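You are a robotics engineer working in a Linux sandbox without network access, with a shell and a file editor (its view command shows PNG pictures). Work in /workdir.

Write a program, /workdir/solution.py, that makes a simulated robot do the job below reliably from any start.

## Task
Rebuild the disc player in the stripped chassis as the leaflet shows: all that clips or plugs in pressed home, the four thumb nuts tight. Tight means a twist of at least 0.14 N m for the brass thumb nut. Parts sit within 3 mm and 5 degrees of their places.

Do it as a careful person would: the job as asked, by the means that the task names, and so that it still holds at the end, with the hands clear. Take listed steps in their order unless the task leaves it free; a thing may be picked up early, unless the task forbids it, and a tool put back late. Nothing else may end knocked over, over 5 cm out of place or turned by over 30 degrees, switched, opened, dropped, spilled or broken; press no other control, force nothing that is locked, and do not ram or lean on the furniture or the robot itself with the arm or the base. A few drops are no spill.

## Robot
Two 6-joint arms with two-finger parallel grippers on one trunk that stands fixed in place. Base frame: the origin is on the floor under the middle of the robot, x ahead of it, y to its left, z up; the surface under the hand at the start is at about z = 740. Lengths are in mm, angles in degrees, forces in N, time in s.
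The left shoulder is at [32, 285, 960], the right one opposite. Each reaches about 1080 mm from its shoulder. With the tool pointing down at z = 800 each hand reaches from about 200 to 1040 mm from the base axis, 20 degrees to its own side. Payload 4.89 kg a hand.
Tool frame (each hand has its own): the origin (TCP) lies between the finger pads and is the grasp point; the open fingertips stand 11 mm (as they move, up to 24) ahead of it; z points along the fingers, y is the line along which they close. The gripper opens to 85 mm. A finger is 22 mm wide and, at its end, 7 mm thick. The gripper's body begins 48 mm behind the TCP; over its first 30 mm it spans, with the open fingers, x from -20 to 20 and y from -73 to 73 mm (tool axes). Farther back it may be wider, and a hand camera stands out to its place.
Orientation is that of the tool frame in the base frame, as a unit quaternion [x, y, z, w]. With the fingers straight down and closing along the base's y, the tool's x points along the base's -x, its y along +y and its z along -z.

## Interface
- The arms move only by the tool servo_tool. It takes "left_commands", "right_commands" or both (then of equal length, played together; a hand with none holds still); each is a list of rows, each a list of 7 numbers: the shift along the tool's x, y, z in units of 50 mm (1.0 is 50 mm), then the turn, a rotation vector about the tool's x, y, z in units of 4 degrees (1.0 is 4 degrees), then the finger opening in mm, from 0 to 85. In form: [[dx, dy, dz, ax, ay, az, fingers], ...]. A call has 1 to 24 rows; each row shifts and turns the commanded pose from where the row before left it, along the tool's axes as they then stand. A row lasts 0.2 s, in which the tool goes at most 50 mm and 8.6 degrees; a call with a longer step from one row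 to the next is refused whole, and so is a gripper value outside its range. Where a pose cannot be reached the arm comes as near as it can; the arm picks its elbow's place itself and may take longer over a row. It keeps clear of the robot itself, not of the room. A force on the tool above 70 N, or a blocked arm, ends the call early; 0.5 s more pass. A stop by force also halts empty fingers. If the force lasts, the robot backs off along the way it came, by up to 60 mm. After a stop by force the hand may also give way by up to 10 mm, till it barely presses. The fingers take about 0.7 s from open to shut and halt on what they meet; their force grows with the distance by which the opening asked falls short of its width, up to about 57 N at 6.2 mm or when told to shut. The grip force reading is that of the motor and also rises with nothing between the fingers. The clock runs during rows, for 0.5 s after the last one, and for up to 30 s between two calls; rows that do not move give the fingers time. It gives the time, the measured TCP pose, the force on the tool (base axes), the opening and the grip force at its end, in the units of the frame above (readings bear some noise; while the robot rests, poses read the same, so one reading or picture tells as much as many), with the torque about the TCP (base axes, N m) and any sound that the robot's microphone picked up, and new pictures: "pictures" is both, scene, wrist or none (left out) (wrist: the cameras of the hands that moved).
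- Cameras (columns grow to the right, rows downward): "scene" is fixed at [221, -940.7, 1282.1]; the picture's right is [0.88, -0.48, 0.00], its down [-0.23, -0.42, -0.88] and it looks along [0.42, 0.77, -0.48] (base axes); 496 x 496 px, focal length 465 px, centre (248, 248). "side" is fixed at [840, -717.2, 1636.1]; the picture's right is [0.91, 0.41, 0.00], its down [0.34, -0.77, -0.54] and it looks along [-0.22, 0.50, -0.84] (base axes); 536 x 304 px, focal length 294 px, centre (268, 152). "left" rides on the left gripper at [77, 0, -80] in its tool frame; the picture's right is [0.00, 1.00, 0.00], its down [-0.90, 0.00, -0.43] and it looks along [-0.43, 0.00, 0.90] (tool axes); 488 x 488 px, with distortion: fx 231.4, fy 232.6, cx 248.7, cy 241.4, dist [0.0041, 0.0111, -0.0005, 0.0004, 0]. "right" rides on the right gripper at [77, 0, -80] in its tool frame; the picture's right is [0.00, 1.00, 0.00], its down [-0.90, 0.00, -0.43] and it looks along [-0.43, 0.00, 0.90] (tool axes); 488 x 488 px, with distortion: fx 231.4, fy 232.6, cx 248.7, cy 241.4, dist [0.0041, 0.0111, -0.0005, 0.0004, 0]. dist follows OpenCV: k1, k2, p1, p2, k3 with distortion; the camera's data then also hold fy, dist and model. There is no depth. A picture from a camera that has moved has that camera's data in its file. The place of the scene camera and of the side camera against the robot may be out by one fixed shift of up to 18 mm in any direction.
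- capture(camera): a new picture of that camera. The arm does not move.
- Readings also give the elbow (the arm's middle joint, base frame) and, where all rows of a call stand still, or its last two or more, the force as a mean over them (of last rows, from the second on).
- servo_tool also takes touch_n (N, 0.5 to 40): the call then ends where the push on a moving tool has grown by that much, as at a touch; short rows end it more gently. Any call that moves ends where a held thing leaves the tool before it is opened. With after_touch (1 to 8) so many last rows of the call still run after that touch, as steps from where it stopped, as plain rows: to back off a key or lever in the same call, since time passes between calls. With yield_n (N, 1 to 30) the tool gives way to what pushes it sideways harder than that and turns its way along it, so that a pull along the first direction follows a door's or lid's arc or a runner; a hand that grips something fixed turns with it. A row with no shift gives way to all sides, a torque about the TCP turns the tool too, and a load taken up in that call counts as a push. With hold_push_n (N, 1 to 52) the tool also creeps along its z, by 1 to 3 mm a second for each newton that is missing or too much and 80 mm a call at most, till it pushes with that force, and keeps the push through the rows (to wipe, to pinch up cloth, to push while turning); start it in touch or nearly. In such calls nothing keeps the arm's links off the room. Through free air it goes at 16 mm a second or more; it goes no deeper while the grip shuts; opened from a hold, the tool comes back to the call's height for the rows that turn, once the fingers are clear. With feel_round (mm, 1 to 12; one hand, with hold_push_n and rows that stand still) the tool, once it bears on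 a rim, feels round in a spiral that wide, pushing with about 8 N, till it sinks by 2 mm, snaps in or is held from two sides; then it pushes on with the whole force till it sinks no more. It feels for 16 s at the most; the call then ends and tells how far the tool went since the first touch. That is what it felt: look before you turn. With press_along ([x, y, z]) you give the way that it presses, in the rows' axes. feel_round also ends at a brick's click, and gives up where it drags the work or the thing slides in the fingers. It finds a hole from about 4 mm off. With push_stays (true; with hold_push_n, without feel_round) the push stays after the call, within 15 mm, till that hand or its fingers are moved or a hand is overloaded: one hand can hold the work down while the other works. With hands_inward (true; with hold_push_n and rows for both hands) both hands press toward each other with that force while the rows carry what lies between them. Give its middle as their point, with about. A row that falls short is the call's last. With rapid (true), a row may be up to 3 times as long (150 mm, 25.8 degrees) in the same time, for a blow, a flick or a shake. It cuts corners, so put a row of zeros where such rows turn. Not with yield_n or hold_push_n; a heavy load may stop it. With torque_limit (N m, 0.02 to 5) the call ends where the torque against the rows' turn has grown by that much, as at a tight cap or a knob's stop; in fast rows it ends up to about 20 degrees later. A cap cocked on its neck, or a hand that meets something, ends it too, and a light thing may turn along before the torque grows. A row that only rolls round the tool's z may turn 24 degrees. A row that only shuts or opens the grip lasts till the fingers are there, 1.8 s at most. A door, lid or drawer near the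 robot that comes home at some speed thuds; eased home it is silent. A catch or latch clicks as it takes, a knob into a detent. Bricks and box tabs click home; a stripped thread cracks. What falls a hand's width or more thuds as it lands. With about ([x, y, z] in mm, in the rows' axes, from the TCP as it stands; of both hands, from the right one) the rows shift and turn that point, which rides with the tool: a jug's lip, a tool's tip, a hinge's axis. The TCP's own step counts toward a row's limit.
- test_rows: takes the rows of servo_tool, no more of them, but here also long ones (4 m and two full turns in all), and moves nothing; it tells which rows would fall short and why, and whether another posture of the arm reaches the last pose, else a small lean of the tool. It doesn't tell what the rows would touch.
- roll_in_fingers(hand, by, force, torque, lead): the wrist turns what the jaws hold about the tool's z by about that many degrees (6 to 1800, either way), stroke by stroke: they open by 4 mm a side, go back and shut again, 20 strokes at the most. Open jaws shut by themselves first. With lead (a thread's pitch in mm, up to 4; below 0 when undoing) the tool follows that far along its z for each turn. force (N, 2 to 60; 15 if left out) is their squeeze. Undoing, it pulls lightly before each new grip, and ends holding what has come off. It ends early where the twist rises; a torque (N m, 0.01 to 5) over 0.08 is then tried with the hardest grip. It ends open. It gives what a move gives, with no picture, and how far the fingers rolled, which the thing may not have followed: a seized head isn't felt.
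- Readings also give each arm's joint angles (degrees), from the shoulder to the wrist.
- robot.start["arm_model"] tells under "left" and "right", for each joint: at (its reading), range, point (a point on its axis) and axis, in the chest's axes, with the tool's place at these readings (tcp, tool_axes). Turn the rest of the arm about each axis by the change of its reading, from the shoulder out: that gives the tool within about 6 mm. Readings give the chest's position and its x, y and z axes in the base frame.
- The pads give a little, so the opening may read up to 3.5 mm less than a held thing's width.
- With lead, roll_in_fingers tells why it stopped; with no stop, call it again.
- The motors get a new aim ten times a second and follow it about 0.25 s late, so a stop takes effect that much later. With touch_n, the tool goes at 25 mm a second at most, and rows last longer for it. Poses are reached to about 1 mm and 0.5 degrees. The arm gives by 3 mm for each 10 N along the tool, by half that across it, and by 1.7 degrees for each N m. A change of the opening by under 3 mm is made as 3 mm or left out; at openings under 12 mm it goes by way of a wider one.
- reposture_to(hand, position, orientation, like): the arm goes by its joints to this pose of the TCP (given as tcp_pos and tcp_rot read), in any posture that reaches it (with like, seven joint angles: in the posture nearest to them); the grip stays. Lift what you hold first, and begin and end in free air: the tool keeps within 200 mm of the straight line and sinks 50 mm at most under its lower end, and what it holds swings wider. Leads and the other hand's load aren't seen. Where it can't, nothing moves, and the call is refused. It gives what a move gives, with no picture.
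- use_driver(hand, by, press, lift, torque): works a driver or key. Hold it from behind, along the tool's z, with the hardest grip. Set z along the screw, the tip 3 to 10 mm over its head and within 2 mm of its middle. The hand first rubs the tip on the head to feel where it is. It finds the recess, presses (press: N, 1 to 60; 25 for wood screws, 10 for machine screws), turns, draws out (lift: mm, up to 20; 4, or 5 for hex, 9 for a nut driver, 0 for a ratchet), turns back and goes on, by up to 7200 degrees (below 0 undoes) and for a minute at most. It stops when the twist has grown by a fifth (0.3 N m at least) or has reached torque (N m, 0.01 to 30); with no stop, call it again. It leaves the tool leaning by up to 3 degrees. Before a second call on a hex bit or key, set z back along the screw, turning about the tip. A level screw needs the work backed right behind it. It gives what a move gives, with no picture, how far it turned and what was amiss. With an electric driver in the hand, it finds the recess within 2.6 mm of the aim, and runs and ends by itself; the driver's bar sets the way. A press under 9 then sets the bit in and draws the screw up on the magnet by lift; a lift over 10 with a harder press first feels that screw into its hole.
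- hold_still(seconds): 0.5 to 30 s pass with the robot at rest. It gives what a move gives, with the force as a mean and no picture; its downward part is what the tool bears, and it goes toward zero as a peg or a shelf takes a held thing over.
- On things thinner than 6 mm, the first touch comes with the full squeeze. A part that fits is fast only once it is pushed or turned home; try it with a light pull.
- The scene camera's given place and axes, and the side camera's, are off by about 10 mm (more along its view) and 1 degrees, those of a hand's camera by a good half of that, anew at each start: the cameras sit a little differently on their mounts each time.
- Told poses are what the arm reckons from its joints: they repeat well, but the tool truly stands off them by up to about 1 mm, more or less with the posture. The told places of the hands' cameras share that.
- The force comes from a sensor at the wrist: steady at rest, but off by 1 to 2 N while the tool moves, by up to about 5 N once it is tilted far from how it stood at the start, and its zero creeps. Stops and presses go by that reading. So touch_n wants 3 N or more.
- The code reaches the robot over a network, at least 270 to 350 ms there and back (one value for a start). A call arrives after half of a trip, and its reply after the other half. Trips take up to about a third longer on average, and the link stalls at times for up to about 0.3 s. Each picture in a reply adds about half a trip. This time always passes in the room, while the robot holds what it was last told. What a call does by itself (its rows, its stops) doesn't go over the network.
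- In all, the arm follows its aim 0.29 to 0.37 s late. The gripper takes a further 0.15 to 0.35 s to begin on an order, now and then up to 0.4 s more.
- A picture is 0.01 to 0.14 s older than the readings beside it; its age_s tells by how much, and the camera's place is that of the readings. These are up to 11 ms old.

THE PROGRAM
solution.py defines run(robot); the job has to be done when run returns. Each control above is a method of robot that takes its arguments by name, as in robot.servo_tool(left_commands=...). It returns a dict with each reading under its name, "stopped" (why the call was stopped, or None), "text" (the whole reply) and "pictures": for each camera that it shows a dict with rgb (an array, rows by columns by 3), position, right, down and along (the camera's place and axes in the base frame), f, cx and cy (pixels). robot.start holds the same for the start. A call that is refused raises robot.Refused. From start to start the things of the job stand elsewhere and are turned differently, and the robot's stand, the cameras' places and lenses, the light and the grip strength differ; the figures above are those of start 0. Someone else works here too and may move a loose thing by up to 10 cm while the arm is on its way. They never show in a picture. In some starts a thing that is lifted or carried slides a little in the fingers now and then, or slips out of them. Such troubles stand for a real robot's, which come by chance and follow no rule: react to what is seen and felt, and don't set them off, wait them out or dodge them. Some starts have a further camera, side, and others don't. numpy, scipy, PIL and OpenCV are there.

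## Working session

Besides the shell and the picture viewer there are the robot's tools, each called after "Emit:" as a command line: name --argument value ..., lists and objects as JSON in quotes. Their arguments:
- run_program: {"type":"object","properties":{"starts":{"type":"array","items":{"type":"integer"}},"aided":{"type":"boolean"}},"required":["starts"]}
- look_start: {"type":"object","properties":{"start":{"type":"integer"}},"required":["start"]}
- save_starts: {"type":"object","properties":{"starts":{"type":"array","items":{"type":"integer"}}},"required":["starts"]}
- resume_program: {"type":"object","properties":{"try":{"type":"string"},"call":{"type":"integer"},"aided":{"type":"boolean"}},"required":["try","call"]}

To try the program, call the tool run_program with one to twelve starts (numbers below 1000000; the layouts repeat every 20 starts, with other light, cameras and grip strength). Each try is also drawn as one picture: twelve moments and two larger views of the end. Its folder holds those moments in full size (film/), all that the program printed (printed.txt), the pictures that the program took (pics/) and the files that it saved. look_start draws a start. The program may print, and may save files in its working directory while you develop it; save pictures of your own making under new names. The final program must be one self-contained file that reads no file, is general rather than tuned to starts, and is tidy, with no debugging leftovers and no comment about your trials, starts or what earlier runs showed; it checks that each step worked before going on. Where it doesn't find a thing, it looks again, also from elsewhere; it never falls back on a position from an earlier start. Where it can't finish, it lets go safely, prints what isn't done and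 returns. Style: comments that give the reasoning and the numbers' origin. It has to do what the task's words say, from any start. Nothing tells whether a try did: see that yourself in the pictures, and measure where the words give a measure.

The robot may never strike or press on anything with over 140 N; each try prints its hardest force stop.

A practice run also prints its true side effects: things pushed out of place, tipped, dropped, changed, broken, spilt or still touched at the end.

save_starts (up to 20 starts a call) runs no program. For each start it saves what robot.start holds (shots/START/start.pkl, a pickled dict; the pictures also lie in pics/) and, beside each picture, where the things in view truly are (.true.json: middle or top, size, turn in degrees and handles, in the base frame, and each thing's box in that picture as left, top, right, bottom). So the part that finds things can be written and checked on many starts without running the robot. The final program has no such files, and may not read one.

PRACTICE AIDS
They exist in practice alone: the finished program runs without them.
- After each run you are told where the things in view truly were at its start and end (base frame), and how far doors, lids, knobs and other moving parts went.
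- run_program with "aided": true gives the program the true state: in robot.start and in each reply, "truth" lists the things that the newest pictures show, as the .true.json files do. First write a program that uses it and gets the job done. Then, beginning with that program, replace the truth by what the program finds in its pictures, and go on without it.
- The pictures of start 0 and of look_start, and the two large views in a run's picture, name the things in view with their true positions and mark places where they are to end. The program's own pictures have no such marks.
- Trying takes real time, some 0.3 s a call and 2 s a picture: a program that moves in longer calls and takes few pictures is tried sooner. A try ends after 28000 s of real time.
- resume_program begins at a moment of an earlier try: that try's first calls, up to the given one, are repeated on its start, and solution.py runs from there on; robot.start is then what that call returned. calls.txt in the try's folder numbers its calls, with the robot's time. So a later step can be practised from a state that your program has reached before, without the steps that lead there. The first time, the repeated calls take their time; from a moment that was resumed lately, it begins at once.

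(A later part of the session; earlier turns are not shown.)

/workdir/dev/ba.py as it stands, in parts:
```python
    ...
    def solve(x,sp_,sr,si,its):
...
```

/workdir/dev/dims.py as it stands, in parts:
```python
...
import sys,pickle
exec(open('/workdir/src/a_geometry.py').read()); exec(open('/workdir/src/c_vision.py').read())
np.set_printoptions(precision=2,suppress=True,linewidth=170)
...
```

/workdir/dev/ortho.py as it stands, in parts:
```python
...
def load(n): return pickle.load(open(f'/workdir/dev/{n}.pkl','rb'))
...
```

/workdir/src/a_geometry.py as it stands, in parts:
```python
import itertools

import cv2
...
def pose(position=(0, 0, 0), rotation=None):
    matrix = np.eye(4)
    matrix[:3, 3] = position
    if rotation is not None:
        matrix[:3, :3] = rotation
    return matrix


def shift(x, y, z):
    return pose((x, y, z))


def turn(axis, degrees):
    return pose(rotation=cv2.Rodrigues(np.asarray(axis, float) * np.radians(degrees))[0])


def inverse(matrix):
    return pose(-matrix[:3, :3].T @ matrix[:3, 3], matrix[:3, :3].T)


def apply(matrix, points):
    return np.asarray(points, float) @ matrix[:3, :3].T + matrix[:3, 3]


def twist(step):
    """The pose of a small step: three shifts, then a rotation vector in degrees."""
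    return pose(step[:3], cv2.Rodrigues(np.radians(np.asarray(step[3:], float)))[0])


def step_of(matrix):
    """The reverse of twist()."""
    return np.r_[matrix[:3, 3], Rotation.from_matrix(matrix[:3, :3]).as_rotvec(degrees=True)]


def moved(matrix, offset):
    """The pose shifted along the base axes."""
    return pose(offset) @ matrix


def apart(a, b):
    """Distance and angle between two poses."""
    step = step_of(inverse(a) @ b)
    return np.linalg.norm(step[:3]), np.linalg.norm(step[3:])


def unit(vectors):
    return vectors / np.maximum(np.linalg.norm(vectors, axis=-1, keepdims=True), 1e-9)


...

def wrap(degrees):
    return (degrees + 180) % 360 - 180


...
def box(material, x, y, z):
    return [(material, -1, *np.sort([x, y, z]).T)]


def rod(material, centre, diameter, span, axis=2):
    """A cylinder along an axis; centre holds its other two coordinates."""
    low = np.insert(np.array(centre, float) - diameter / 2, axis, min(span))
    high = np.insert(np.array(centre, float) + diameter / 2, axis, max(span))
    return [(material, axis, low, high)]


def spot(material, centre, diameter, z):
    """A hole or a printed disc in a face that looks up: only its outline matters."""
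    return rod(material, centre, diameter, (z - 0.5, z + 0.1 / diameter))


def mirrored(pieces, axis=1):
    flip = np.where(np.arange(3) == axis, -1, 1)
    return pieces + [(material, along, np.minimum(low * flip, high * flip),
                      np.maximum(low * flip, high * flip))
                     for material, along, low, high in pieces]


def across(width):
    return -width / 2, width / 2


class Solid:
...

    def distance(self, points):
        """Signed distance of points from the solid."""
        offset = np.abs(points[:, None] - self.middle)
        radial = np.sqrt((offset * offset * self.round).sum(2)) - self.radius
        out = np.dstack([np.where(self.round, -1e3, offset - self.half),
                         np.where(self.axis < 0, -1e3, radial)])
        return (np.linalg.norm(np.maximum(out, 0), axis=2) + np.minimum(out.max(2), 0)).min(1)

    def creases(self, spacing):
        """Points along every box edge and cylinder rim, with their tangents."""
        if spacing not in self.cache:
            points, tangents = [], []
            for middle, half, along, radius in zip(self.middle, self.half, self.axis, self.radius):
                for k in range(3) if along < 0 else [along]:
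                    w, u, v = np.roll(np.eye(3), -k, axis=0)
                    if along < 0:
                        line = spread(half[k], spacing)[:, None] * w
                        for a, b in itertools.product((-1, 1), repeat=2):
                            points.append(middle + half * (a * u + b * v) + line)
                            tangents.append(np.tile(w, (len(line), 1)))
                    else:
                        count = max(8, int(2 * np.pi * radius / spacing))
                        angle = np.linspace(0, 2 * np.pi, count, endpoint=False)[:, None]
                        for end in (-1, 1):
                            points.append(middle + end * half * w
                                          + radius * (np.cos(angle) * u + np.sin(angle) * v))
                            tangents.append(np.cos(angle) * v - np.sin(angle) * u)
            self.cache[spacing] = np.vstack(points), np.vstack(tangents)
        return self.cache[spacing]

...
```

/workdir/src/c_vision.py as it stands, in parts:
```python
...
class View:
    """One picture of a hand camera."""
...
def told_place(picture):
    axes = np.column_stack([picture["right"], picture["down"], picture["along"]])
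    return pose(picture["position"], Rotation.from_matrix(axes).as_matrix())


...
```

View /workdir/view/a.png

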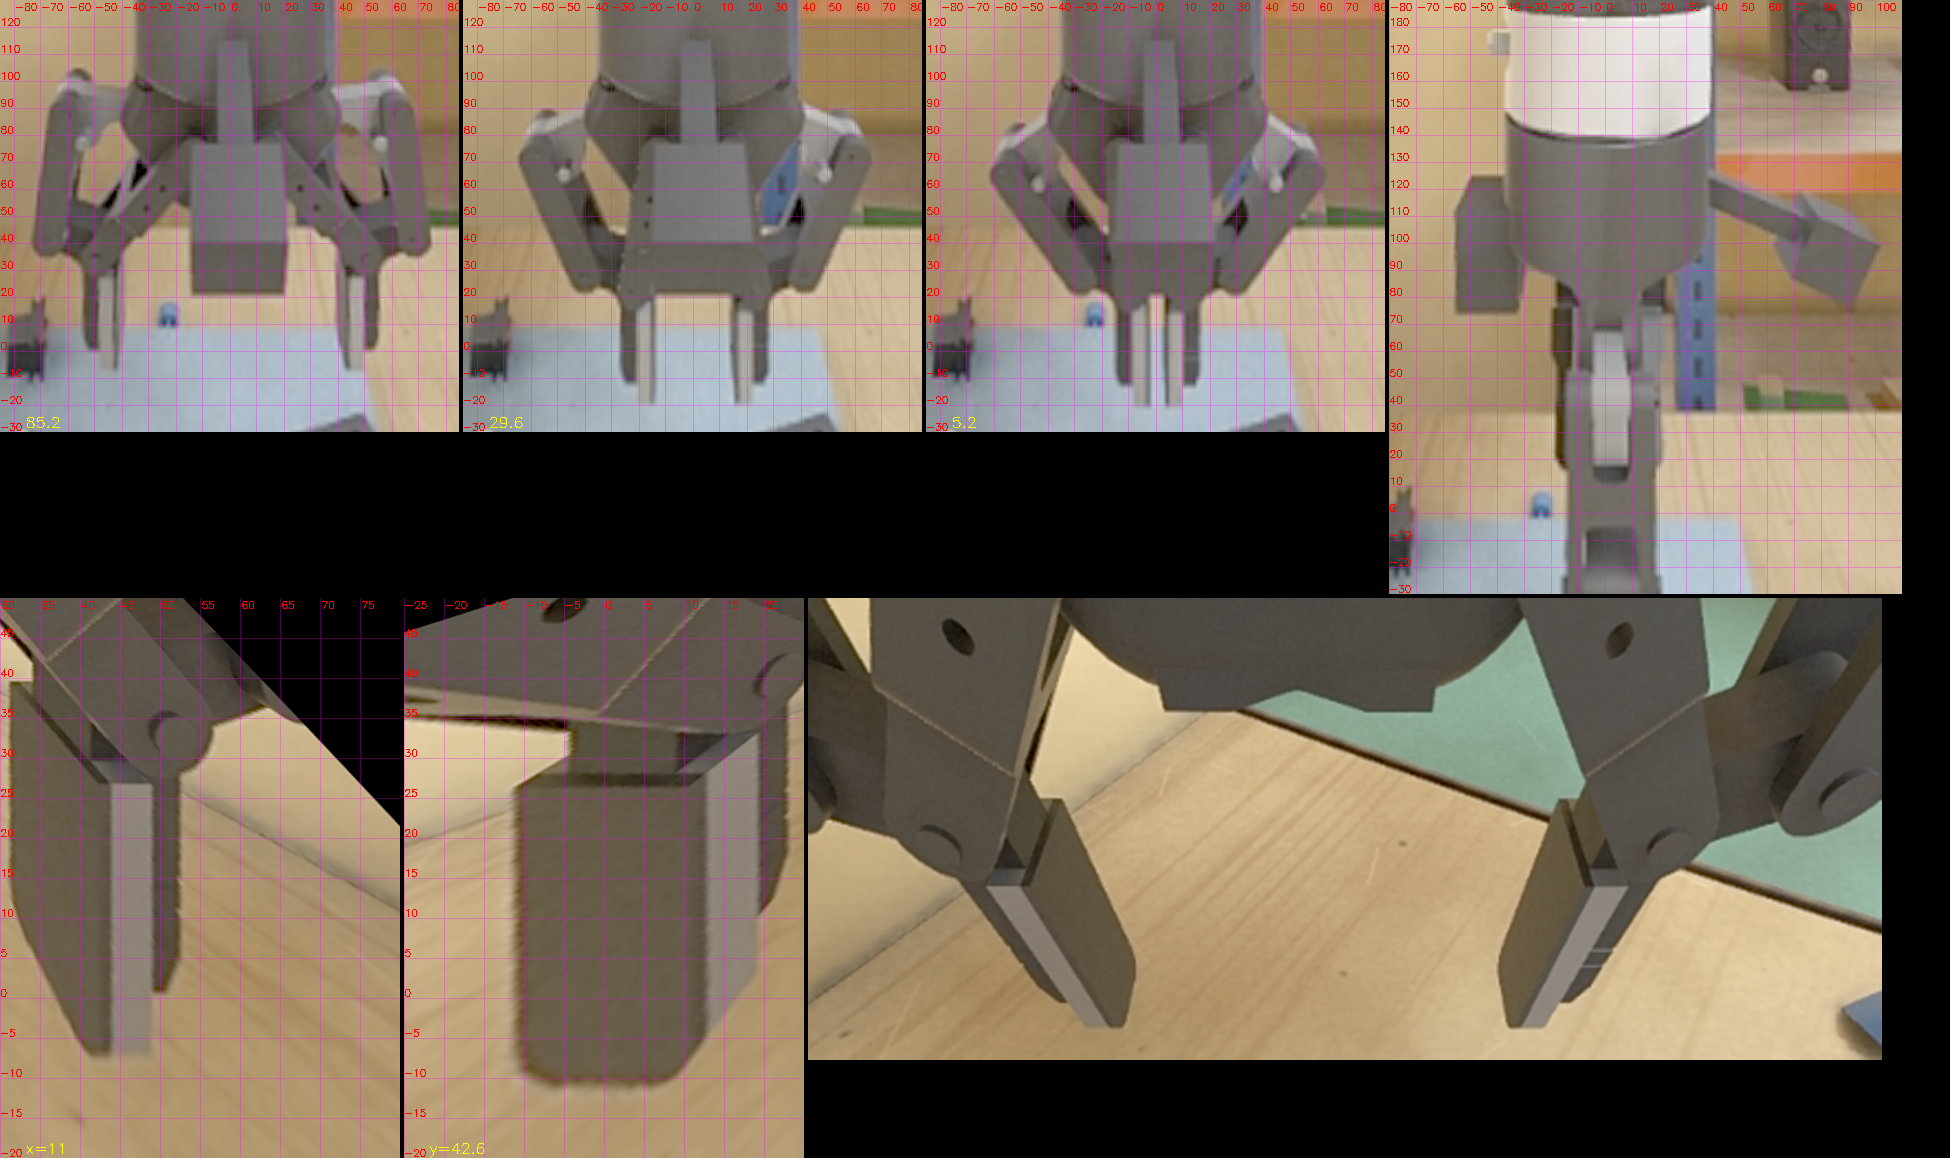

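```bash
cd /workdir && ls runs/003_start0/log | tr '\n' ' '; cat t_tri.py | head -40; python - <<'E'
import pickle,numpy as np
np.set_printoptions(precision=3,suppress=True,linewidth=170)
for n in (0,7):
  s=pickle.load(open(f'shots/{n}/start.pkl','rb'))
  for h in('left','right'):
    m=s['arm_model'][h]; print(h,{k:np.array(v).tolist() for k,v in m.items()}) if n==0 else None
for n in range(20):
  s=pickle.load(open(f'shots/{n}/start.pkl','rb'))
  print(n,s['left_tcp_pos'],s['right_tcp_pos'],s['left_tcp_rot'],s['chest position'],list(s['pictures']),s['pictures']['left']['f'],s['pictures']['left']['rgb'].shape)
E
```

```text
000_room.pkl 001_room.pkl 002_room.pkl 003_room.pkl 004_room.pkl 005_drive.pkl 006_drive.pkl 007_drive.pkl 008_drive.pkl 009_drive.pkl 010_drive.pkl 011_drive.pkl 012_drive.pkl 013_mains.pkl 014_mains.pkl 015_mains.pkl 016_mains.pkl 017_mains.pkl 018_mains.pkl 019_mains.pkl 020_mains.pkl 021_dec.pkl 022_dec.pkl 023_dec.pkl 024_dec.pkl 025_dec.pkl 026_dec.pkl 027_dec.pkl import pickle,numpy as np
s=pickle.load(open('shots/0/start.pkl','rb'))
def ray(c,u,v):
    p=s['pictures'][c]
    d=p['along']+p['right']*(u-p['cx'])/p['f']+p['down']*(v-p['cy'])/p.get('fy',p['f'])
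    return p['position'],d
def onz(c,u,v,z):
    o,d=ray(c,u,v); return o+d*(z-o[2])/d[2]
def ony(c,u,v,y):
    o,d=ray(c,u,v); return o+d*(y-o[1])/d[1]
b=onz('scene',336,269,740);print(b)
print(ony('scene',404,138,b[1]))
print(onz('left',237,275,740),onz('right',280,305,740))
print('post',onz('scene',88,184,740),onz('scene',96,184,740),'corner',onz('scene',215,166,740),'bench', onz('scene',0,200,740),onz('scene',76,496,740),onz('scene',496,262,740))
print('left cam: bench left edge',onz('left',487,150,740),onz('left',400,340,740),'back',onz('left',300,350,740))
left {'at': [11.58, 20.42, 0.0, 85.45, 105.88, 89.93, 11.61], 'range': [[-170.0, 170.0], [-95.0, 112.0], [0.0, 0.0], [2.0, 164.0], [-66.0, 273.0], [-170.0, 170.0], [-175.0, 175.0]], 'point': [[60.0, 420.0, 0.0], [32.3, 284.8, 0.0], [32.3, 284.8, 0.0], [203.8, 383.4, 398.3], [573.2, 307.7, 291.1], [547.7, 183.3, 291.1], [645.7, 163.1, 191.1]], 'axis': [[0.0, 0.0, -1.0], [0.2007, 0.9796, 0.0], [0.0, 0.0, 0.0], [0.2007, 0.9796, 0.0], [-0.2007, -0.9796, 0.0], [0.9796, -0.2007, 0.0002], [0.0001, 0.0012, 1.0]], 'slides': [False, False, False, False, False, False, False], 'tcp': [645.7, 162.9, 49.1], 'tool_axes': [[-1.0, -0.0005, 0.0001], [-0.0005, 1.0, -0.0012], [-0.0001, -0.0012, -1.0]]}
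right {'at': [-6.65, 0.12, 0.0, 104.52, 104.61, 90.01, -6.69], 'range': [[-170.0, 170.0], [-95.0, 112.0], [0.0, 0.0], [2.0, 164.0], [-66.0, 273.0], [-170.0, 170.0], [-175.0, 175.0]], 'point': [[60.0, -420.0, 0.0], [76.0, -282.9, 0.0], [76.0, -282.9, 0.0], [61.7, -413.2, 425.0], [438.4, -457.1, 325.9], [453.1, -330.9, 325.9], [552.4, -342.5, 225.8]], 'axis': [[0.0, 0.0, 1.0], [0.1158, 0.9933, 0.0], [0.0, 0.0, 0.0], [0.1158, 0.9933, 0.0], [-0.1158, -0.9933, 0.0], [-0.9933, 0.1158, 0.0006], [-0.0006, -0.0001, -1.0]], 'slides': [False, False, False, False, False, False, False], 'tcp': [552.3, -342.5, 83.8], 'tool_axes': [[-1.0, -0.0007, 0.0006], [-0.0007, 1.0, -0.0001], [-0.0006, -0.0001, -1.0]]}
0 [645.8, 163.1, 1009.0] [552.6, -342.2, 1043.7] [0.0, 1.0, -0.001, 0.0] [-0.0, -0.0, 960.0] ['scene', 'right', 'left', 'side'] 231.4 (488, 488, 3)
1 [641.4, 157.5, 1035.9] [637.5, -423.3, 1089.3] [0.0, 1.0, -0.001, 0.0] [0.1, -0.0, 960.0] ['scene', 'right', 'left', 'side'] 231.4 (488, 488, 3)
2 [533.5, 171.6, 1053.7] [506.2, -242.6, 1096.7] [0.0, 1.0, 0.0, 0.0] [-0.1, 0.0, 960.1] ['scene', 'right', 'left', 'side'] 231.4 (488, 488, 3)
3 [520.1, 210.6, 1108.5] [603.7, -281.8, 1026.4] [0.0, 1.0, 0.0, 0.0] [-0.1, -0.1, 959.9] ['scene', 'right', 'left', 'side'] 231.4 (488, 488, 3)
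4 [550.6, 102.5, 1107.6] [585.9, -368.7, 1049.3] [0.0, 1.0, 0.0, 0.0] [0.1, 0.0, 960.0] ['scene', 'right', 'left', 'side'] 231.4 (488, 488, 3)
5 [540.0, 150.9, 1054.5] [613.5, -314.4, 1095.0] [0.0, 1.0, 0.0, 0.0] [-0.0, -0.0, 959.9] ['scene', 'right', 'left', 'side'] 231.4 (488, 488, 3)
6 [628.2, 203.2, 1105.5] [663.5, -303.5, 1082.5] [0.0, 1.0, 0.0, -0.001] [-0.0, 0.0, 960.2] ['scene', 'right', 'left', 'side'] 231.4 (488, 488, 3)
7 [542.6, 140.5, 1098.2] [518.7, -289.8, 1069.9] [0.0, 1.0, 0.0, 0.0] [0.1, -0.1, 960.0] ['scene', 'right', 'left', 'side'] 231.4 (488, 488, 3)
8 [579.6, 263.4, 1023.4] [518.9, -211.3, 1070.1] [0.0, 1.0, -0.001, 0.0] [0.1, -0.0, 959.9] ['scene', 'right', 'left', 'side'] 231.4 (488, 488, 3)
9 [644.7, 210.4, 1038.6] [684.4, -291.1, 999.7] [0.0, 1.0, 0.0, 0.0] [-0.1, -0.2, 960.2] ['scene', 'right', 'left', 'side'] 231.4 (488, 488, 3)
10 [554.2, 83.2, 1006.0] [583.1, -321.9, 1027.5] [0.0, 1.0, 0.0, 0.0] [-0.0, -0.0, 960.0] ['scene', 'right', 'left', 'side'] 231.4 (488, 488, 3)
11 [644.8, 299.0, 1100.9] [532.3, -175.7, 1106.0] [0.0, 1.0, 0.0, 0.0] [-0.2, -0.1, 960.1] ['scene', 'right', 'left', 'side'] 231.4 (488, 488, 3)
12 [615.8, 225.7, 1096.6] [716.8, -344.8, 1001.9] [-0.001, 1.0, 0.0, 0.0] [0.1, 0.0, 960.0] ['scene', 'right', 'left', 'side'] 231.4 (488, 488, 3)
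13 [664.4, 251.4, 1020.5] [685.6, -377.1, 1047.2] [0.0, 1.0, 0.0, 0.0] [-0.0, -0.0, 959.9] ['scene', 'right', 'left', 'side'] 231.4 (488, 488, 3)
14 [596.9, 268.1, 1017.7] [640.9, -312.2, 1045.3] [-0.001, 1.0, 0.0, 0.0] [-0.0, -0.1, 960.0] ['scene', 'right', 'left', 'side'] 231.4 (488, 488, 3)
15 [630.3, 211.8, 1071.9] [553.9, -305.6, 1007.1] [0.0, 1.0, 0.0, 0.001] [-0.0, 0.0, 960.0] ['scene', 'right', 'left', 'side'] 231.4 (488, 488, 3)
16 [660.2, 350.1, 999.3] [536.0, -163.6, 1056.3] [0.0, 1.0, 0.0, 0.001] [-0.0, 0.0, 960.2] ['scene', 'right', 'left', 'side'] 231.4 (488, 488, 3)
17 [629.8, 264.0, 1029.5] [615.4, -228.0, 1006.8] [0.001, 1.0, 0.0, -0.001] [0.2, -0.1, 960.1] ['scene', 'right', 'left', 'side'] 231.4 (488, 488, 3)
18 [610.0, 276.1, 1104.0] [651.2, -321.5, 1061.4] [-0.001, 1.0, 0.0, 0.0] [0.2, -0.1, 960.0] ['scene', 'right', 'left', 'side'] 231.4 (488, 488, 3)
19 [530.6, 278.7, 1042.9] [531.3, -178.2, 1019.9] [0.0, 1.0, 0.0, 0.0] [-0.2, 0.0, 959.9] ['scene', 'right', 'left', 'side'] 231.4 (488, 488, 3)
```

```bash
cd /workdir && python dev/sheet.py 'runs/003_start0/log/*room*' -c 3 -k 1.25 -g 1.3 -b 0,0,488,488 -n -o view/a.png; python - <<'E'
import pickle,numpy as np,cv2
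ims=[]
for n in (0,3,7,10,12,16,18,19):
  s=pickle.load(open(f'shots/{n}/start.pkl','rb'))
  ims.append(cv2.resize(s['pictures']['side']['rgb'][...,::-1],(460,261)))
cv2.imwrite('view/b.png',np.vstack([np.hstack(ims[:4]),np.hstack(ims[4:])]))
E
```

```text
(no output)
```

View /workdir/view/a.png

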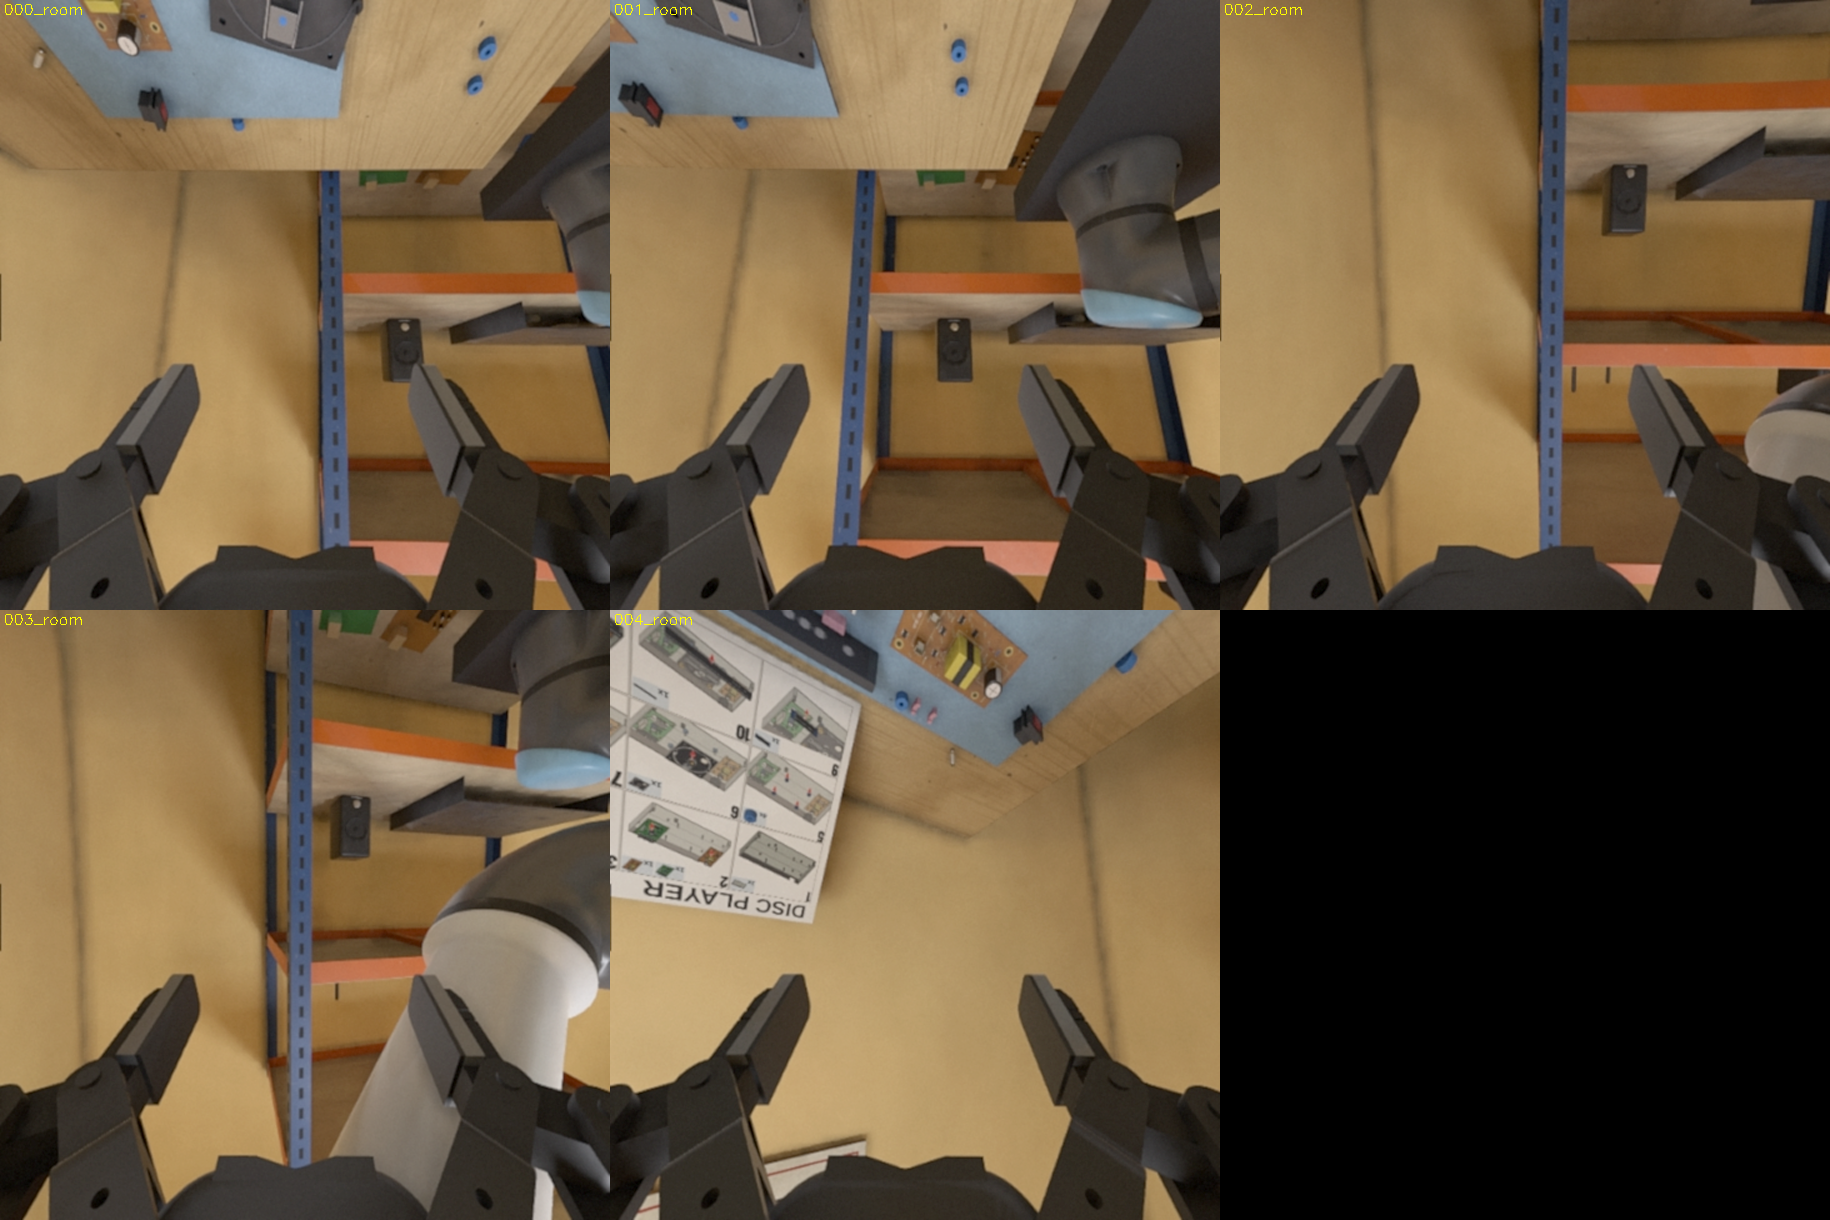

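```bash
cd /workdir && python - <<'E'
import pickle,numpy as np,cv2
np.set_printoptions(precision=1,suppress=True)
P=[pickle.load(open(f'runs/003_start0/log/00{i}_room.pkl','rb'))['pictures'] for i in range(5)]
P=[p.get('left') or p.get('right') for p in P]
def ray(i,u,v):
    p=P[i];u=(u%610)/1.25;v=(v%610)/1.25
    d=p['along']+p['right']*(u-p['cx'])/p['f']+p['down']*(v-p['cy'])/p['fy'];return p['position'],d/np.linalg.norm(d)
def tri(*obs):
    A=0;b=0
    for o in obs:
        p,d=ray(*o);M=np.eye(3)-np.outer(d,d);A=A+M;b=b+M@p
    x=np.linalg.solve(A,b);return x-[577,-75,0],[round(np.linalg.norm(np.cross(x-ray(*o)[0],ray(*o)[1])),1) for o in obs]
print([p['position'] for p in P])
print(tri((0,343,273),(1,872,273),(2,1567,86),(3,312,719)))
print(tri((0,344,292),(1,871,292),(2,1566,112),(3,312,745)))
print(tri((0,349,541),(1,858,541),(2,1563,344),(3,311,962)))
def onz(i,u,v,z):
    p,d=ray(i,u,v);return p+d*(z-p[2])/d[2]-[577,-75,0]
def ony(i,u,v,y):
    p,d=ray(i,u,v);return p+d*(y-75-p[1])/d[1]-[577,-75,0]
print('mat',onz(0,110,117,748),onz(0,338,117,748),'bench',onz(0,484,168,740),onz(4,968,838,740))
print(ony(2,1542,200,615),ony(2,1565,200,615),ony(3,289,800,615),ony(3,311,800,615))
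E
```

```text
[array([ 498.8,   38.3, 1093.3]), array([ 349.4,   38.7, 1093.5]), array([ 499.2,   47.3, 1205.4]), array([ 575. ,   49.3, 1209.6]), array([ 501.9,   76.2, 1095.5])]
(array([-136.6,  625.1,  905.7]), [np.float64(0.3), np.float64(1.0), np.float64(1.2), np.float64(0.6)])
(array([-137. ,  630.5,  942.6]), [np.float64(2.0), np.float64(1.4), np.float64(1.6), np.float64(3.7)])
(array([-134.2,  620.9, 1329.2]), [np.float64(0.8), np.float64(1.0), np.float64(0.4), np.float64(1.0)])
mat [199.5 435.  748. ] [-114.8  436.1  748. ] bench [-381.1  547.5  740. ] [413.  550.3 740. ]
[ -96.3  615.  1086. ] [-134.3  615.  1086. ] [ -93.5  615.  1049.5] [-131.9  615.  1046.3]
```

```bash
cd /workdir
python - <<'E'
s=open('/workdir/src/a_geometry.py').read()
s=s.replace('''def moved(matrix, offset):''','''def adjoint(frame):
    """Turns a small step along a frame's axes into the same step along its parent's."""
    rotation = frame[:3, :3]
    lever = np.radians(np.cross(frame[:3, 3], rotation.T).T)
    return np.block([[rotation, lever], [np.zeros((3, 3)), rotation]])


def moved(matrix, offset):''')
s=s.replace('''def wrap(degrees):''','''def angle(a, b):
    """Between two unit vectors."""
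    return np.degrees(np.arccos(np.clip(a @ b, -1, 1)))


def wrap(degrees):''')
s+='''

def clearance(a, b, limit):
    """The gap between two things given as (solid, pose), exact up to limit.

    The nearest points of two such solids lie on a crease of one of them."""
    gap = limit
    if (np.linalg.norm(apply(a[1], a[0].centre) - apply(b[1], b[0].centre))
            > a[0].extent + b[0].extent + limit):
        return gap
    for (one, here), (other, there) in ((a, b), (b, a)):
        if one.extent < 400:  # the furniture's long creases would only cost time
            gap = other.least_distance(apply(inverse(there) @ here, one.creases(3)[0]), gap)
    return gap
'''
old=s[s.index('    def distance(self, points):'):s.index('    def creases(self')]
new='''    def distance(self, points, pieces=slice(None)):
        """Signed distance of points from the solid, or from some of its pieces."""
        offset, curved = np.abs(points[:, None] - self.middle[pieces]), self.round[pieces]
        radial = np.sqrt((offset * offset * curved).sum(2)) - self.radius[pieces]
        out = np.dstack([np.where(curved, -1e3, offset - self.half[pieces]),
                         np.where(self.axis[pieces] < 0, -1e3, radial)])
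        return (np.linalg.norm(np.maximum(out, 0), axis=2) + np.minimum(out.max(2), 0)).min(1)

    def least_distance(self, points, limit):
        """The least of these distances, if under limit; what lies far apart is sifted out first."""
        reach = max(limit, 0)
        points = points[(np.abs(points - self.centre) < self.size / 2 + reach).all(1)]
        if len(points):
            near = ((self.low < points.max(0) + reach) & (self.high > points.min(0) - reach)).all(1)
            if near.any():
                return min(limit, self.distance(points, near).min())
        return limit

'''
s=s.replace(old,new).replace('angle = np.linspace(0, 2 * np.pi, count, endpoint=False)[:, None]','phase = np.linspace(0, 2 * np.pi, count, endpoint=False)[:, None]').replace('np.cos(angle)','np.cos(phase)').replace('np.sin(angle)','np.sin(phase)')
s=s.replace('import itertools\n','import functools\nimport itertools\nfrom dataclasses import dataclass\n')
open('/workdir/src/a_geometry.py','w').write(s)
E
cat > src/b_models.py <<'E'
# ---------------------------------------------------------------------------------------------
# The hand, the workplace and the parts. Sizes that the task does not give were measured in
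# the hand cameras' pictures, to about 0.3 mm.
# ---------------------------------------------------------------------------------------------

def fingertip(opening):
    """How far the fingertips stand ahead of the TCP: 11 mm when open, and more as their
    57.5 mm links swing in."""
    return np.sqrt(57.5 ** 2 - (opening / 2 - 5.7) ** 2) - 33


def pads(opening):
    """The finger pads, true enough to measure by: rubber on a pale core, with round corners."""
    face, tip, pieces = opening / 2, fingertip(opening), []
    for material, span in (("rubber", (face, face + 1.3)), ("core", (face + 1.3, face + 6.5))):
        pieces += (box(material, (-11, 11), span, (tip - 37.5, tip - 4.5))
                   + box(material, (-6.5, 6.5), span, (tip - 37.5, tip))
                   + mirrored(rod(material, (6.5, tip - 4.5), 9, span, axis=1), axis=0))
    return Solid(mirrored(pieces))


@functools.cache
def hand(opening):
    """The room that the hand takes up, in the tool frame; opening in whole millimetres."""
    face, tip = opening / 2, fingertip(opening)
    finger = (box("", (-11, 11), (face, face + 7), (tip - 38, tip))
              + box("", (-8, 8), (face + 7, face + 13), (tip - 40, tip - 4))
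              + box("", (-15, 15), (face, face + 31), (tip - 60, tip - 39))
              + box("", (-20, 20), (0, face + 31), (-70, -47))
              + box("", (-20, 20), (0, 60 + opening / 6), (-105, min(tip - 75, -55))))
    return Solid(mirrored(finger) + rod("", (0, 0), 78, (-200, -84))
                 + box("", (-58, -30), (-20, 20), (-127, -76))  # connector
                 + box("", (30, 70), (-7, 7), (-127, -97))  # the camera's stalk
                 + box("", (63, 100), (-15, 15), (-118, -76)))  # the camera


# The player's frame: origin on the mat under the middle of the chassis, x toward the rear
# wall, y toward the mains board. Each part's own frame lies as the part does in the player.
FLOOR, MAT_THICKNESS = 15, 8
MAT = np.array([[-115, -440], [205, 440]])
STUDS = [(64, 64), (64, -48), (-48, 64), (-48, -48)]


def peg(centre, diameter, base, shoulder, top):
    """A post with a snap peg on it."""
    return rod("white", centre, diameter, (base, shoulder)) + rod("white", centre, 3.5, (shoulder, top))


CHASSIS = Solid(
    box("steel", (-100, 100), across(361), (11.5, FLOOR))
    + mirrored(box("steel", (-100, 100), (178.1, 180.5), (FLOOR, 59))
               + box("steel", (-100, -96.7), (169, 178.1), (FLOOR, 45.3))  # the panel's ribs
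               + box("steel", (-85.6, -82), (169, 178.1), (FLOOR, 45.3)))
    + box("steel", (97.6, 100), (-180.5, 122.5), (FLOOR, 59))  # the rear wall and its notch
    + box("steel", (97.6, 100), (122.5, 153.7), (FLOOR, 28.8))
    + box("steel", (97.6, 100), (153.7, 180.5), (FLOOR, 59))
    + sum((peg(centre, 8, FLOOR, 22.5, 29) for centre in
           [*itertools.product((-46, 50), (-91, -165)), *itertools.product((-50, 52), (111, 165))]), [])
    + sum((rod("metal", centre, 5, (FLOOR, 44)) for centre in STUDS), [])
    + sum((box("black", x, y, (FLOOR, 35.4)) for x in ((-74.5, -71.25), (-68.75, -65.5))
           for y in ((-73, -62), (-170, -159))), []))  # the display's guides

# The workplace is furnished round the chassis: mat, bench, wall, shelf, the foam holders that
# the parts come in, and the leaflet on its stand, which leans back by 27.5 degrees.
GROUND = Solid(box("mat", *MAT.T, (-MAT_THICKNESS, 0))
               + box("wood", (-385, 420), (-900, 550), (-60, -MAT_THICKNESS)))
FURNITURE = Solid(box("", (415, 600), (-900, 900), (-60, 900)) + box("", (-1100, -96), (622, 900), (-60, 900)))
LEAFLET = Solid(box("paper", (0, 12), (-203, 217), (0, 297)))
LEAFLET_PLACE = shift(226, 0, -MAT_THICKNESS) @ turn(Y, 27.5)
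TUNER_HOLDER = shift(85.5, -312, 8)
HOLDERS = Solid(
    box("pink", (67, 104), (-316, -308), (0, 8))
    + sum((box("pink", x, y, (0, 20)) for x in ((144, 152), (154, 162))
           for y in ((-420, -410), (-334, -324))), []))


def eyelets(xs, y):
    return mirrored(sum((spot("pad", (x, y), 8.8, 1.6) + spot("hole", (x, y), 4.5, 1.6) for x in xs), []))


DECODER = Solid(
    box("green", across(130), across(88), (0, 1.6)) + eyelets((-58, 38), 37)
    + rod("navy", (0, 0), 20, (1.6, 27.6)) + spot("metal", (0, 0), 15.3, 27.6)  # capacitor
    + box("black", (-50, -26), (-11, 15), (1.6, 4.6))  # chip
    + peg((-38, 24), 7, 1.6, 4.4, 11.3) + peg((-38, -20), 7, 1.6, 4.4, 11.3)
    + box("black", (-12, 24.7), (-34.9, -27.1), (1.6, 9.3))  # the tuner's socket
    + box("black", (50.3, 63.3), (-28, 36), (1.6, 15.7)))  # jacks
MAINS = Solid(
    box("brown", across(130), across(68), (0, 1.6)) + eyelets((-58, 44), 27)
    + box("yellow", (-9.8, 17.6), across(25.6), (1.6, 27))  # transformer
    + box("black", (-1, 9), across(26.2), (1.6, 27.3))
    + rod("black", (47, 0), 19.5, (1.6, 21.6)) + spot("metal", (47, 0), 15, 21.6)  # capacitor
    + mirrored(box("metal", (-44.7, -35.3), (10.4, 17.2), (1.6, 13.4))))  # fuse clips
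SWITCH = Solid(
    mirrored(box("black", (1.7, 5.25), across(37.8), (0, 27.8)), axis=0)  # flanges
    + box("black", across(10.5), across(30), (0, 27.8))
    + box("black", (-19.6, -5.25), across(23.6), (0, 23.6))
    + box("red", (5.25, 7.4), across(15.8), (8, 21)))
FUSE = Solid(rod("white", (0, 0), 5.6, (-10, 10), axis=1) + mirrored(rod("metal", (0, 0), 6.2, (10, 16), axis=1)))
TUNER = Solid(
    box("metal", across(42), across(11.6), (0, 26.6))
    + box("metal", (-15, 3), across(2), (-6.6, 0)) + box("metal", (8.5, 15.5), across(2), (-6.6, 0))
    + rod("brass", (0, 18), 7.7, (21, 30), axis=0))
COOLER = Solid(
    box("metal", across(28), across(54), (0, 2.8)) + mirrored(spot("hole", (0, 22), 4.5, 2.8))
    + sum((box("metal", across(28), 4.75 * k + np.array(across(1.5)), (2.8, 21)) for k in range(-3, 4)), []))
DAMPER = Solid(rod("blue", (0, 0), 16, (0, 12)) + rod("hole", (0, 0), 5.6, (-0.02, 12.02)))
DRIVE = Solid(
    box("black", across(136), across(136), (0, 7))
    + mirrored(mirrored(spot("hole", (56, 56), 6, 7)), axis=0)
    + rod("black", (0, 0), 23.7, (7, 17)) + rod("black", (0, 0), 28.3, (17, 21))  # motor, turntable
    + rod("brass", (0, 0), 12, (21, 23)) + rod("white", (-34, 30), 27, (7, 8.2))  # hub, gear
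    + box("metal", (26, 52), across(26), (7, 14)) + box("metal", (-68, -64), across(75.4), (7, 14.7))
    + mirrored(rod("black", (0, 62), 9.8, (7, 23.5)) + rod("black", (0, 62), 3.5, (23.5, 31))))
NUT = Solid(rod("brass", (0, 0), 19.2, (3.2, 12.8)) + rod("brass", (0, 0), 11.5, (0, 3.2))
            + rod("hole", (0, 0), 5.4, (-0.02, 12.82)))
BRIDGE = Solid(
    box("black", across(23.6), across(138), (0, 4)) + mirrored(spot("hole", (0, 62), 4.6, 4))
    + mirrored(box("black", (9.6, 11.8), across(107.5), (4, 8)), axis=0)
    + rod("black", (0, 0), 31.8, (4, 14)) + spot("white", (0, 0), 21.7, 14) + spot("black", (0, 0), 5.8, 14))
DISPLAY = Solid(box("blue", across(1.6), across(100), (0, 36)) + box("glass", (-8.6, -0.8), across(71.6), (12, 32.3)))
PANEL = Solid(box("black", across(10), across(355), (0, 46)))
E
cat > src/e_arm.py <<'E'
# ---------------------------------------------------------------------------------------------
# One arm: its kinematics, its moves and its camera
# ---------------------------------------------------------------------------------------------

DOWN = pose(rotation=np.diag([-1.0, 1.0, -1.0]))  # fingers down, camera toward the robot


class Trouble(Exception):
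    """A step did not work out; it may be tried again."""


class Eye:
    """A hand camera's seat: told is its pose on the tool as reported, mount the correction."""

    def __init__(self, told):
        self.told, self.mount = told, np.eye(4)

    @property
    def on_tool(self):
        return self.told @ self.mount


class Arm:
    # Read off robot.start["arm_model"]: link lengths, and how far the upper arm, the forearm
    # and the wrist stand toward the robot's middle from the first joint's axis.
    UPPER, FORE, WRIST, TOOL = 425, 392, 100, 242
    INSETS = 138, 7, 134

    def __init__(self, robot, side):
        self.robot, self.side = robot, side
        self.sign = 1 if side == "left" else -1
        model = robot.start["arm_model"][side]
        self.root = np.add(robot.start["chest position"], model["point"][0])
        self.limits = np.delete(np.array(model["range"]), 2, axis=0) + (4, -4)  # the third is fixed
        self.read(robot.start)
        self.aim, self.jaw = self.tool, min(self.opening, 85)
        self.eye = Eye(inverse(self.tool) @ told_place(robot.start["pictures"][side]))

    def read(self, reply):
        self.reply = reply
        self.tool = pose(reply[self.side + "_tcp_pos"],
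                         Rotation.from_quat(reply[self.side + "_tcp_rot"]).as_matrix())
        self.opening = reply[self.side + "_opening"]
        self.force = np.array(reply[self.side + "_contact_force"])

    def joints(self, tool):
        """The six joint angles for a tool pose, elbow up and wrist behind; None if out of reach."""
        wrist = tool[:3, 3] - self.TOOL * tool[:3, 2] - self.root
        radius = np.hypot(*wrist[:2])
        if radius < self.INSETS[2] + 30:
            return None
        heading = np.arctan2(wrist[1], wrist[0]) + self.sign * np.arcsin(self.INSETS[2] / radius)
        ahead = np.array([np.cos(heading), np.sin(heading), 0])
        left = np.cross(Z, ahead)
        link = unit(np.cross(tool[:3, 2], left))
        x, z = (wrist - self.WRIST * link) @ np.array([ahead, Z]).T
        cosine = (x * x + z * z - self.UPPER ** 2 - self.FORE ** 2) / (2 * self.UPPER * self.FORE)
        if abs(cosine) > 0.985:  # a straight elbow cannot follow small moves
            return None
        elbow = np.arccos(cosine)
        shoulder = np.arctan2(x, z) - np.arctan2(self.FORE * np.sin(elbow), self.UPPER + self.FORE * cosine)
        found = np.degrees([-self.sign * heading, shoulder, elbow,
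                            shoulder + elbow + np.arctan2(link[2], link @ ahead),
                            np.arccos(-self.sign * tool[:3, 2] @ left),
                            self.sign * np.arctan2(link @ tool[:3, 1], -link @ tool[:3, 0])])
        within = (found > self.limits[:, 0]) & (found < self.limits[:, 1])
        return found if within.all() and 25 < found[4] < 155 else None  # the wrist locks at 0 and 180

    def chain(self, joints):
        """The tool pose at these joint angles, and balls (x, y, z, radius) that cover the arm."""
        frame = pose(self.root) @ turn(Z, -self.sign * joints[0])
        upper = frame @ turn(Y, joints[1])
        fore = upper @ shift(0, 0, self.UPPER) @ turn(Y, joints[2])
        link = fore @ shift(0, -self.sign * self.INSETS[2], self.FORE) @ turn(Y, -joints[3])
        wrist = link @ shift(self.WRIST, 0, 0) @ turn(X, self.sign * (joints[4] - 90))
        tool = wrist @ shift(0, 0, -self.TOOL) @ turn(Z, self.sign * joints[5]) @ DOWN
        a, b, c = -self.sign * np.array(self.INSETS)
        spans = [(upper, (0, a, 150), (0, a, self.UPPER), 62), (fore, (0, b, 0), (0, b, self.FORE), 48),
                 (fore, (0, self.sign * 10, 0), (0, a, 0), 62),
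                 (fore, (0, self.sign * 18, self.FORE), (0, c, self.FORE), 46),
                 (link, (-20, 0, 0), (self.WRIST, 0, 0), 46), (wrist, (0, 0, 20), (0, 0, -60), 46)]
        return tool, np.vstack([np.c_[apply(place, np.linspace(start, end, 8)), np.full(8, radius)]
                                for place, start, end, radius in spans])

    def rows(self, poses, jaw, stride):
        """servo_tool's rows through these poses: at most stride mm and 8.3 degrees each."""
        rows, last = [], self.aim
        for goal in poses:
            step = step_of(inverse(last) @ goal)
            count = max(1, int(np.ceil(max(np.linalg.norm(step[:3]) / stride, np.linalg.norm(step[3:]) / 8.3))))
            start = last
            for k in range(1, count + 1):
                here = start @ twist(step * k / count)
                rows.append(([*(step_of(inverse(last) @ here) / (50, 50, 50, 4, 4, 4)), jaw], here))
                last = here
        return rows

    def move(self, poses, jaw=None, stride=48, rest=0, look=False, **options):
        """Moves through the poses and rests for some rows. Tells whether it got to the end."""
        self.jaw = self.jaw if jaw is None else float(np.clip(jaw, 0, 85))
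        rows = self.rows(list(poses) + [poses[-1] if poses else self.aim] * rest, self.jaw, stride)
        while rows:
            now, rows = rows[:24], rows[24:]
            self.read(self.robot.servo_tool(**{self.side + "_commands": [row for row, _ in now]},
                                            pictures="wrist" if look and not rows else "none", **options))
            self.aim = now[-1][1]
            if self.reply["stopped"] or "out of reach" in self.reply["text"]:
                self.aim = self.tool
                return False
        return True

    def view(self):
        """The picture that came with the last move, or a new one."""
        pictures = self.reply.get("pictures") or {}
        if self.side not in pictures:
            pictures = self.robot.capture(camera=self.side)["pictures"]
        return View(pictures[self.side], self.eye, self.opening)
E
cat > dev/all.py <<'E'
import glob as _g, pickle, time, os, sys
for _f in sorted(_g.glob('/workdir/src/*.py')): exec(compile(open(_f).read(),_f,'exec'),globals())
np.set_printoptions(precision=2,suppress=True,linewidth=170)
E
cat > dev/t_ik.py <<'E'
exec(open('/workdir/dev/all.py').read())
class R: start=pickle.load(open('/workdir/shots/0/start.pkl','rb'))
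A={h:Arm(R,h) for h in('left','right')}
for f in sorted(_g.glob('/workdir/runs/004*/log/*'))[::3]:
    r=pickle.load(open(f,'rb'));h='left' if 'left' in r['pictures'] else 'right'
    a=A[h];a.read(r);q=a.joints(a.tool);t=np.delete(r[h+'_joint angles'],2)
    print(h,t,None if q is None else q-t,np.array(apart(a.chain(t)[0],a.tool)))
t=time.time();[a.joints(a.tool) for _ in range(100)];print(time.time()-t);t=time.time();[a.chain(q) for _ in range(100)];print(time.time()-t)
T=shift(0,0,50)@DOWN
t=time.time();print([clearance((hand(30),T),(CHASSIS,np.eye(4)),10) for _ in range(20)][0]);print((time.time()-t)/20,len(hand(30).creases(3)[0]),len(CHASSIS.creases(3)[0]))
E
python dev/t_ik.py
```

```text
left [-13.1  26.2 107.1 132.9  90.   76.8] [  -0.02   -0.04    0.05    0.05   -0.08 -153.52] [0.26 0.11]
left [ -8.9  24.7 125.  174.4  86.2  -8. ] [-0.06 -0.02 -0.01 -0.06 -0.05 16.  ] [0.42 0.07]
left [  -5.9   20.8  115.7  136.4   89.8 -165.8] [  0.02   0.01  -0.     0.     0.08 331.53] [0.17 0.09]
left [  -7.9   53.5   56.3   85.3   84.9 -169.1] [  0.03  -0.01  -0.06  -0.05   0.09 338.13] [0.5  0.11]
left [ -5.8  49.7  66.6 116.2  89.8  -5.7] [-0.05 -0.06  0.06  0.08 -0.03 11.43] [0.71 0.08]
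left [  1.2  45.4  78.5 123.1 115.   91.6] [   0.06    0.02   -0.06   -0.06    0.13 -183.29] [0.4  0.14]
left [-15.6  60.4  48.9 109.2  90.2  29.6] [  0.05   0.03  -0.06   0.03   0.03 -59.23] [0.75 0.08]
left [-16.   49.   90.3 173.3  80.9 -13.1] [-0.   -0.01  0.08  0.02 -0.07 26.17] [0.79 0.1 ]
left [ -8.9  53.   63.3 115.9  89.9 -98.9] [  0.04   0.03   0.02   0.04   0.08 197.84] [0.55 0.12]
left [ -14.2   81.1    4.2   54.3   87.  -175. ] None [0.85 0.11]
left [-29.9  33.  154.  218.9  74.7 -24.2] [-0.09  0.1   0.06  0.15 -0.04 48.47] [0.58 0.03]
right [ -5.7  41.   84.6 125.7  90.   84.3] [   0.02   -0.04    0.11    0.12   -0.02 -168.62] [0.38 0.06]
right [ -11.1   43.4   85.7  121.3   55.7 -103.6] [  0.01   0.03  -0.1   -0.13  -0.07 207.3 ] [0.5  0.11]
right [  7.7  55.9  55.9 111.7  90.2   7.5] [  0.02   0.06  -0.07  -0.05   0.01 -14.99] [0.46 0.05]
right [ 17.6  56.   59.6 104.  123.2 110.7] [  -0.05   -0.07    0.07    0.19   -0.02 -221.32] [0.94 0.15]
right [ -0.7  57.3  52.4 109.9  90.2  -0.8] [ 0.03 -0.01  0.11  0.13  0.03  1.7 ] [0.66 0.14]
right [ -10.5   49.7   72.4  114.7   55.7 -102.7] [ -0.04  -0.03   0.05   0.07   0.01 205.43] [0.59 0.06]
right [ -1.3  41.9  65.2 106.9  90.1  -1.7] [-0.05 -0.    0.03  0.    0.02  3.39] [0.79 0.07]
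0.005887269973754883
0.017612218856811523
10
0.0005408048629760743 1822 2784
```

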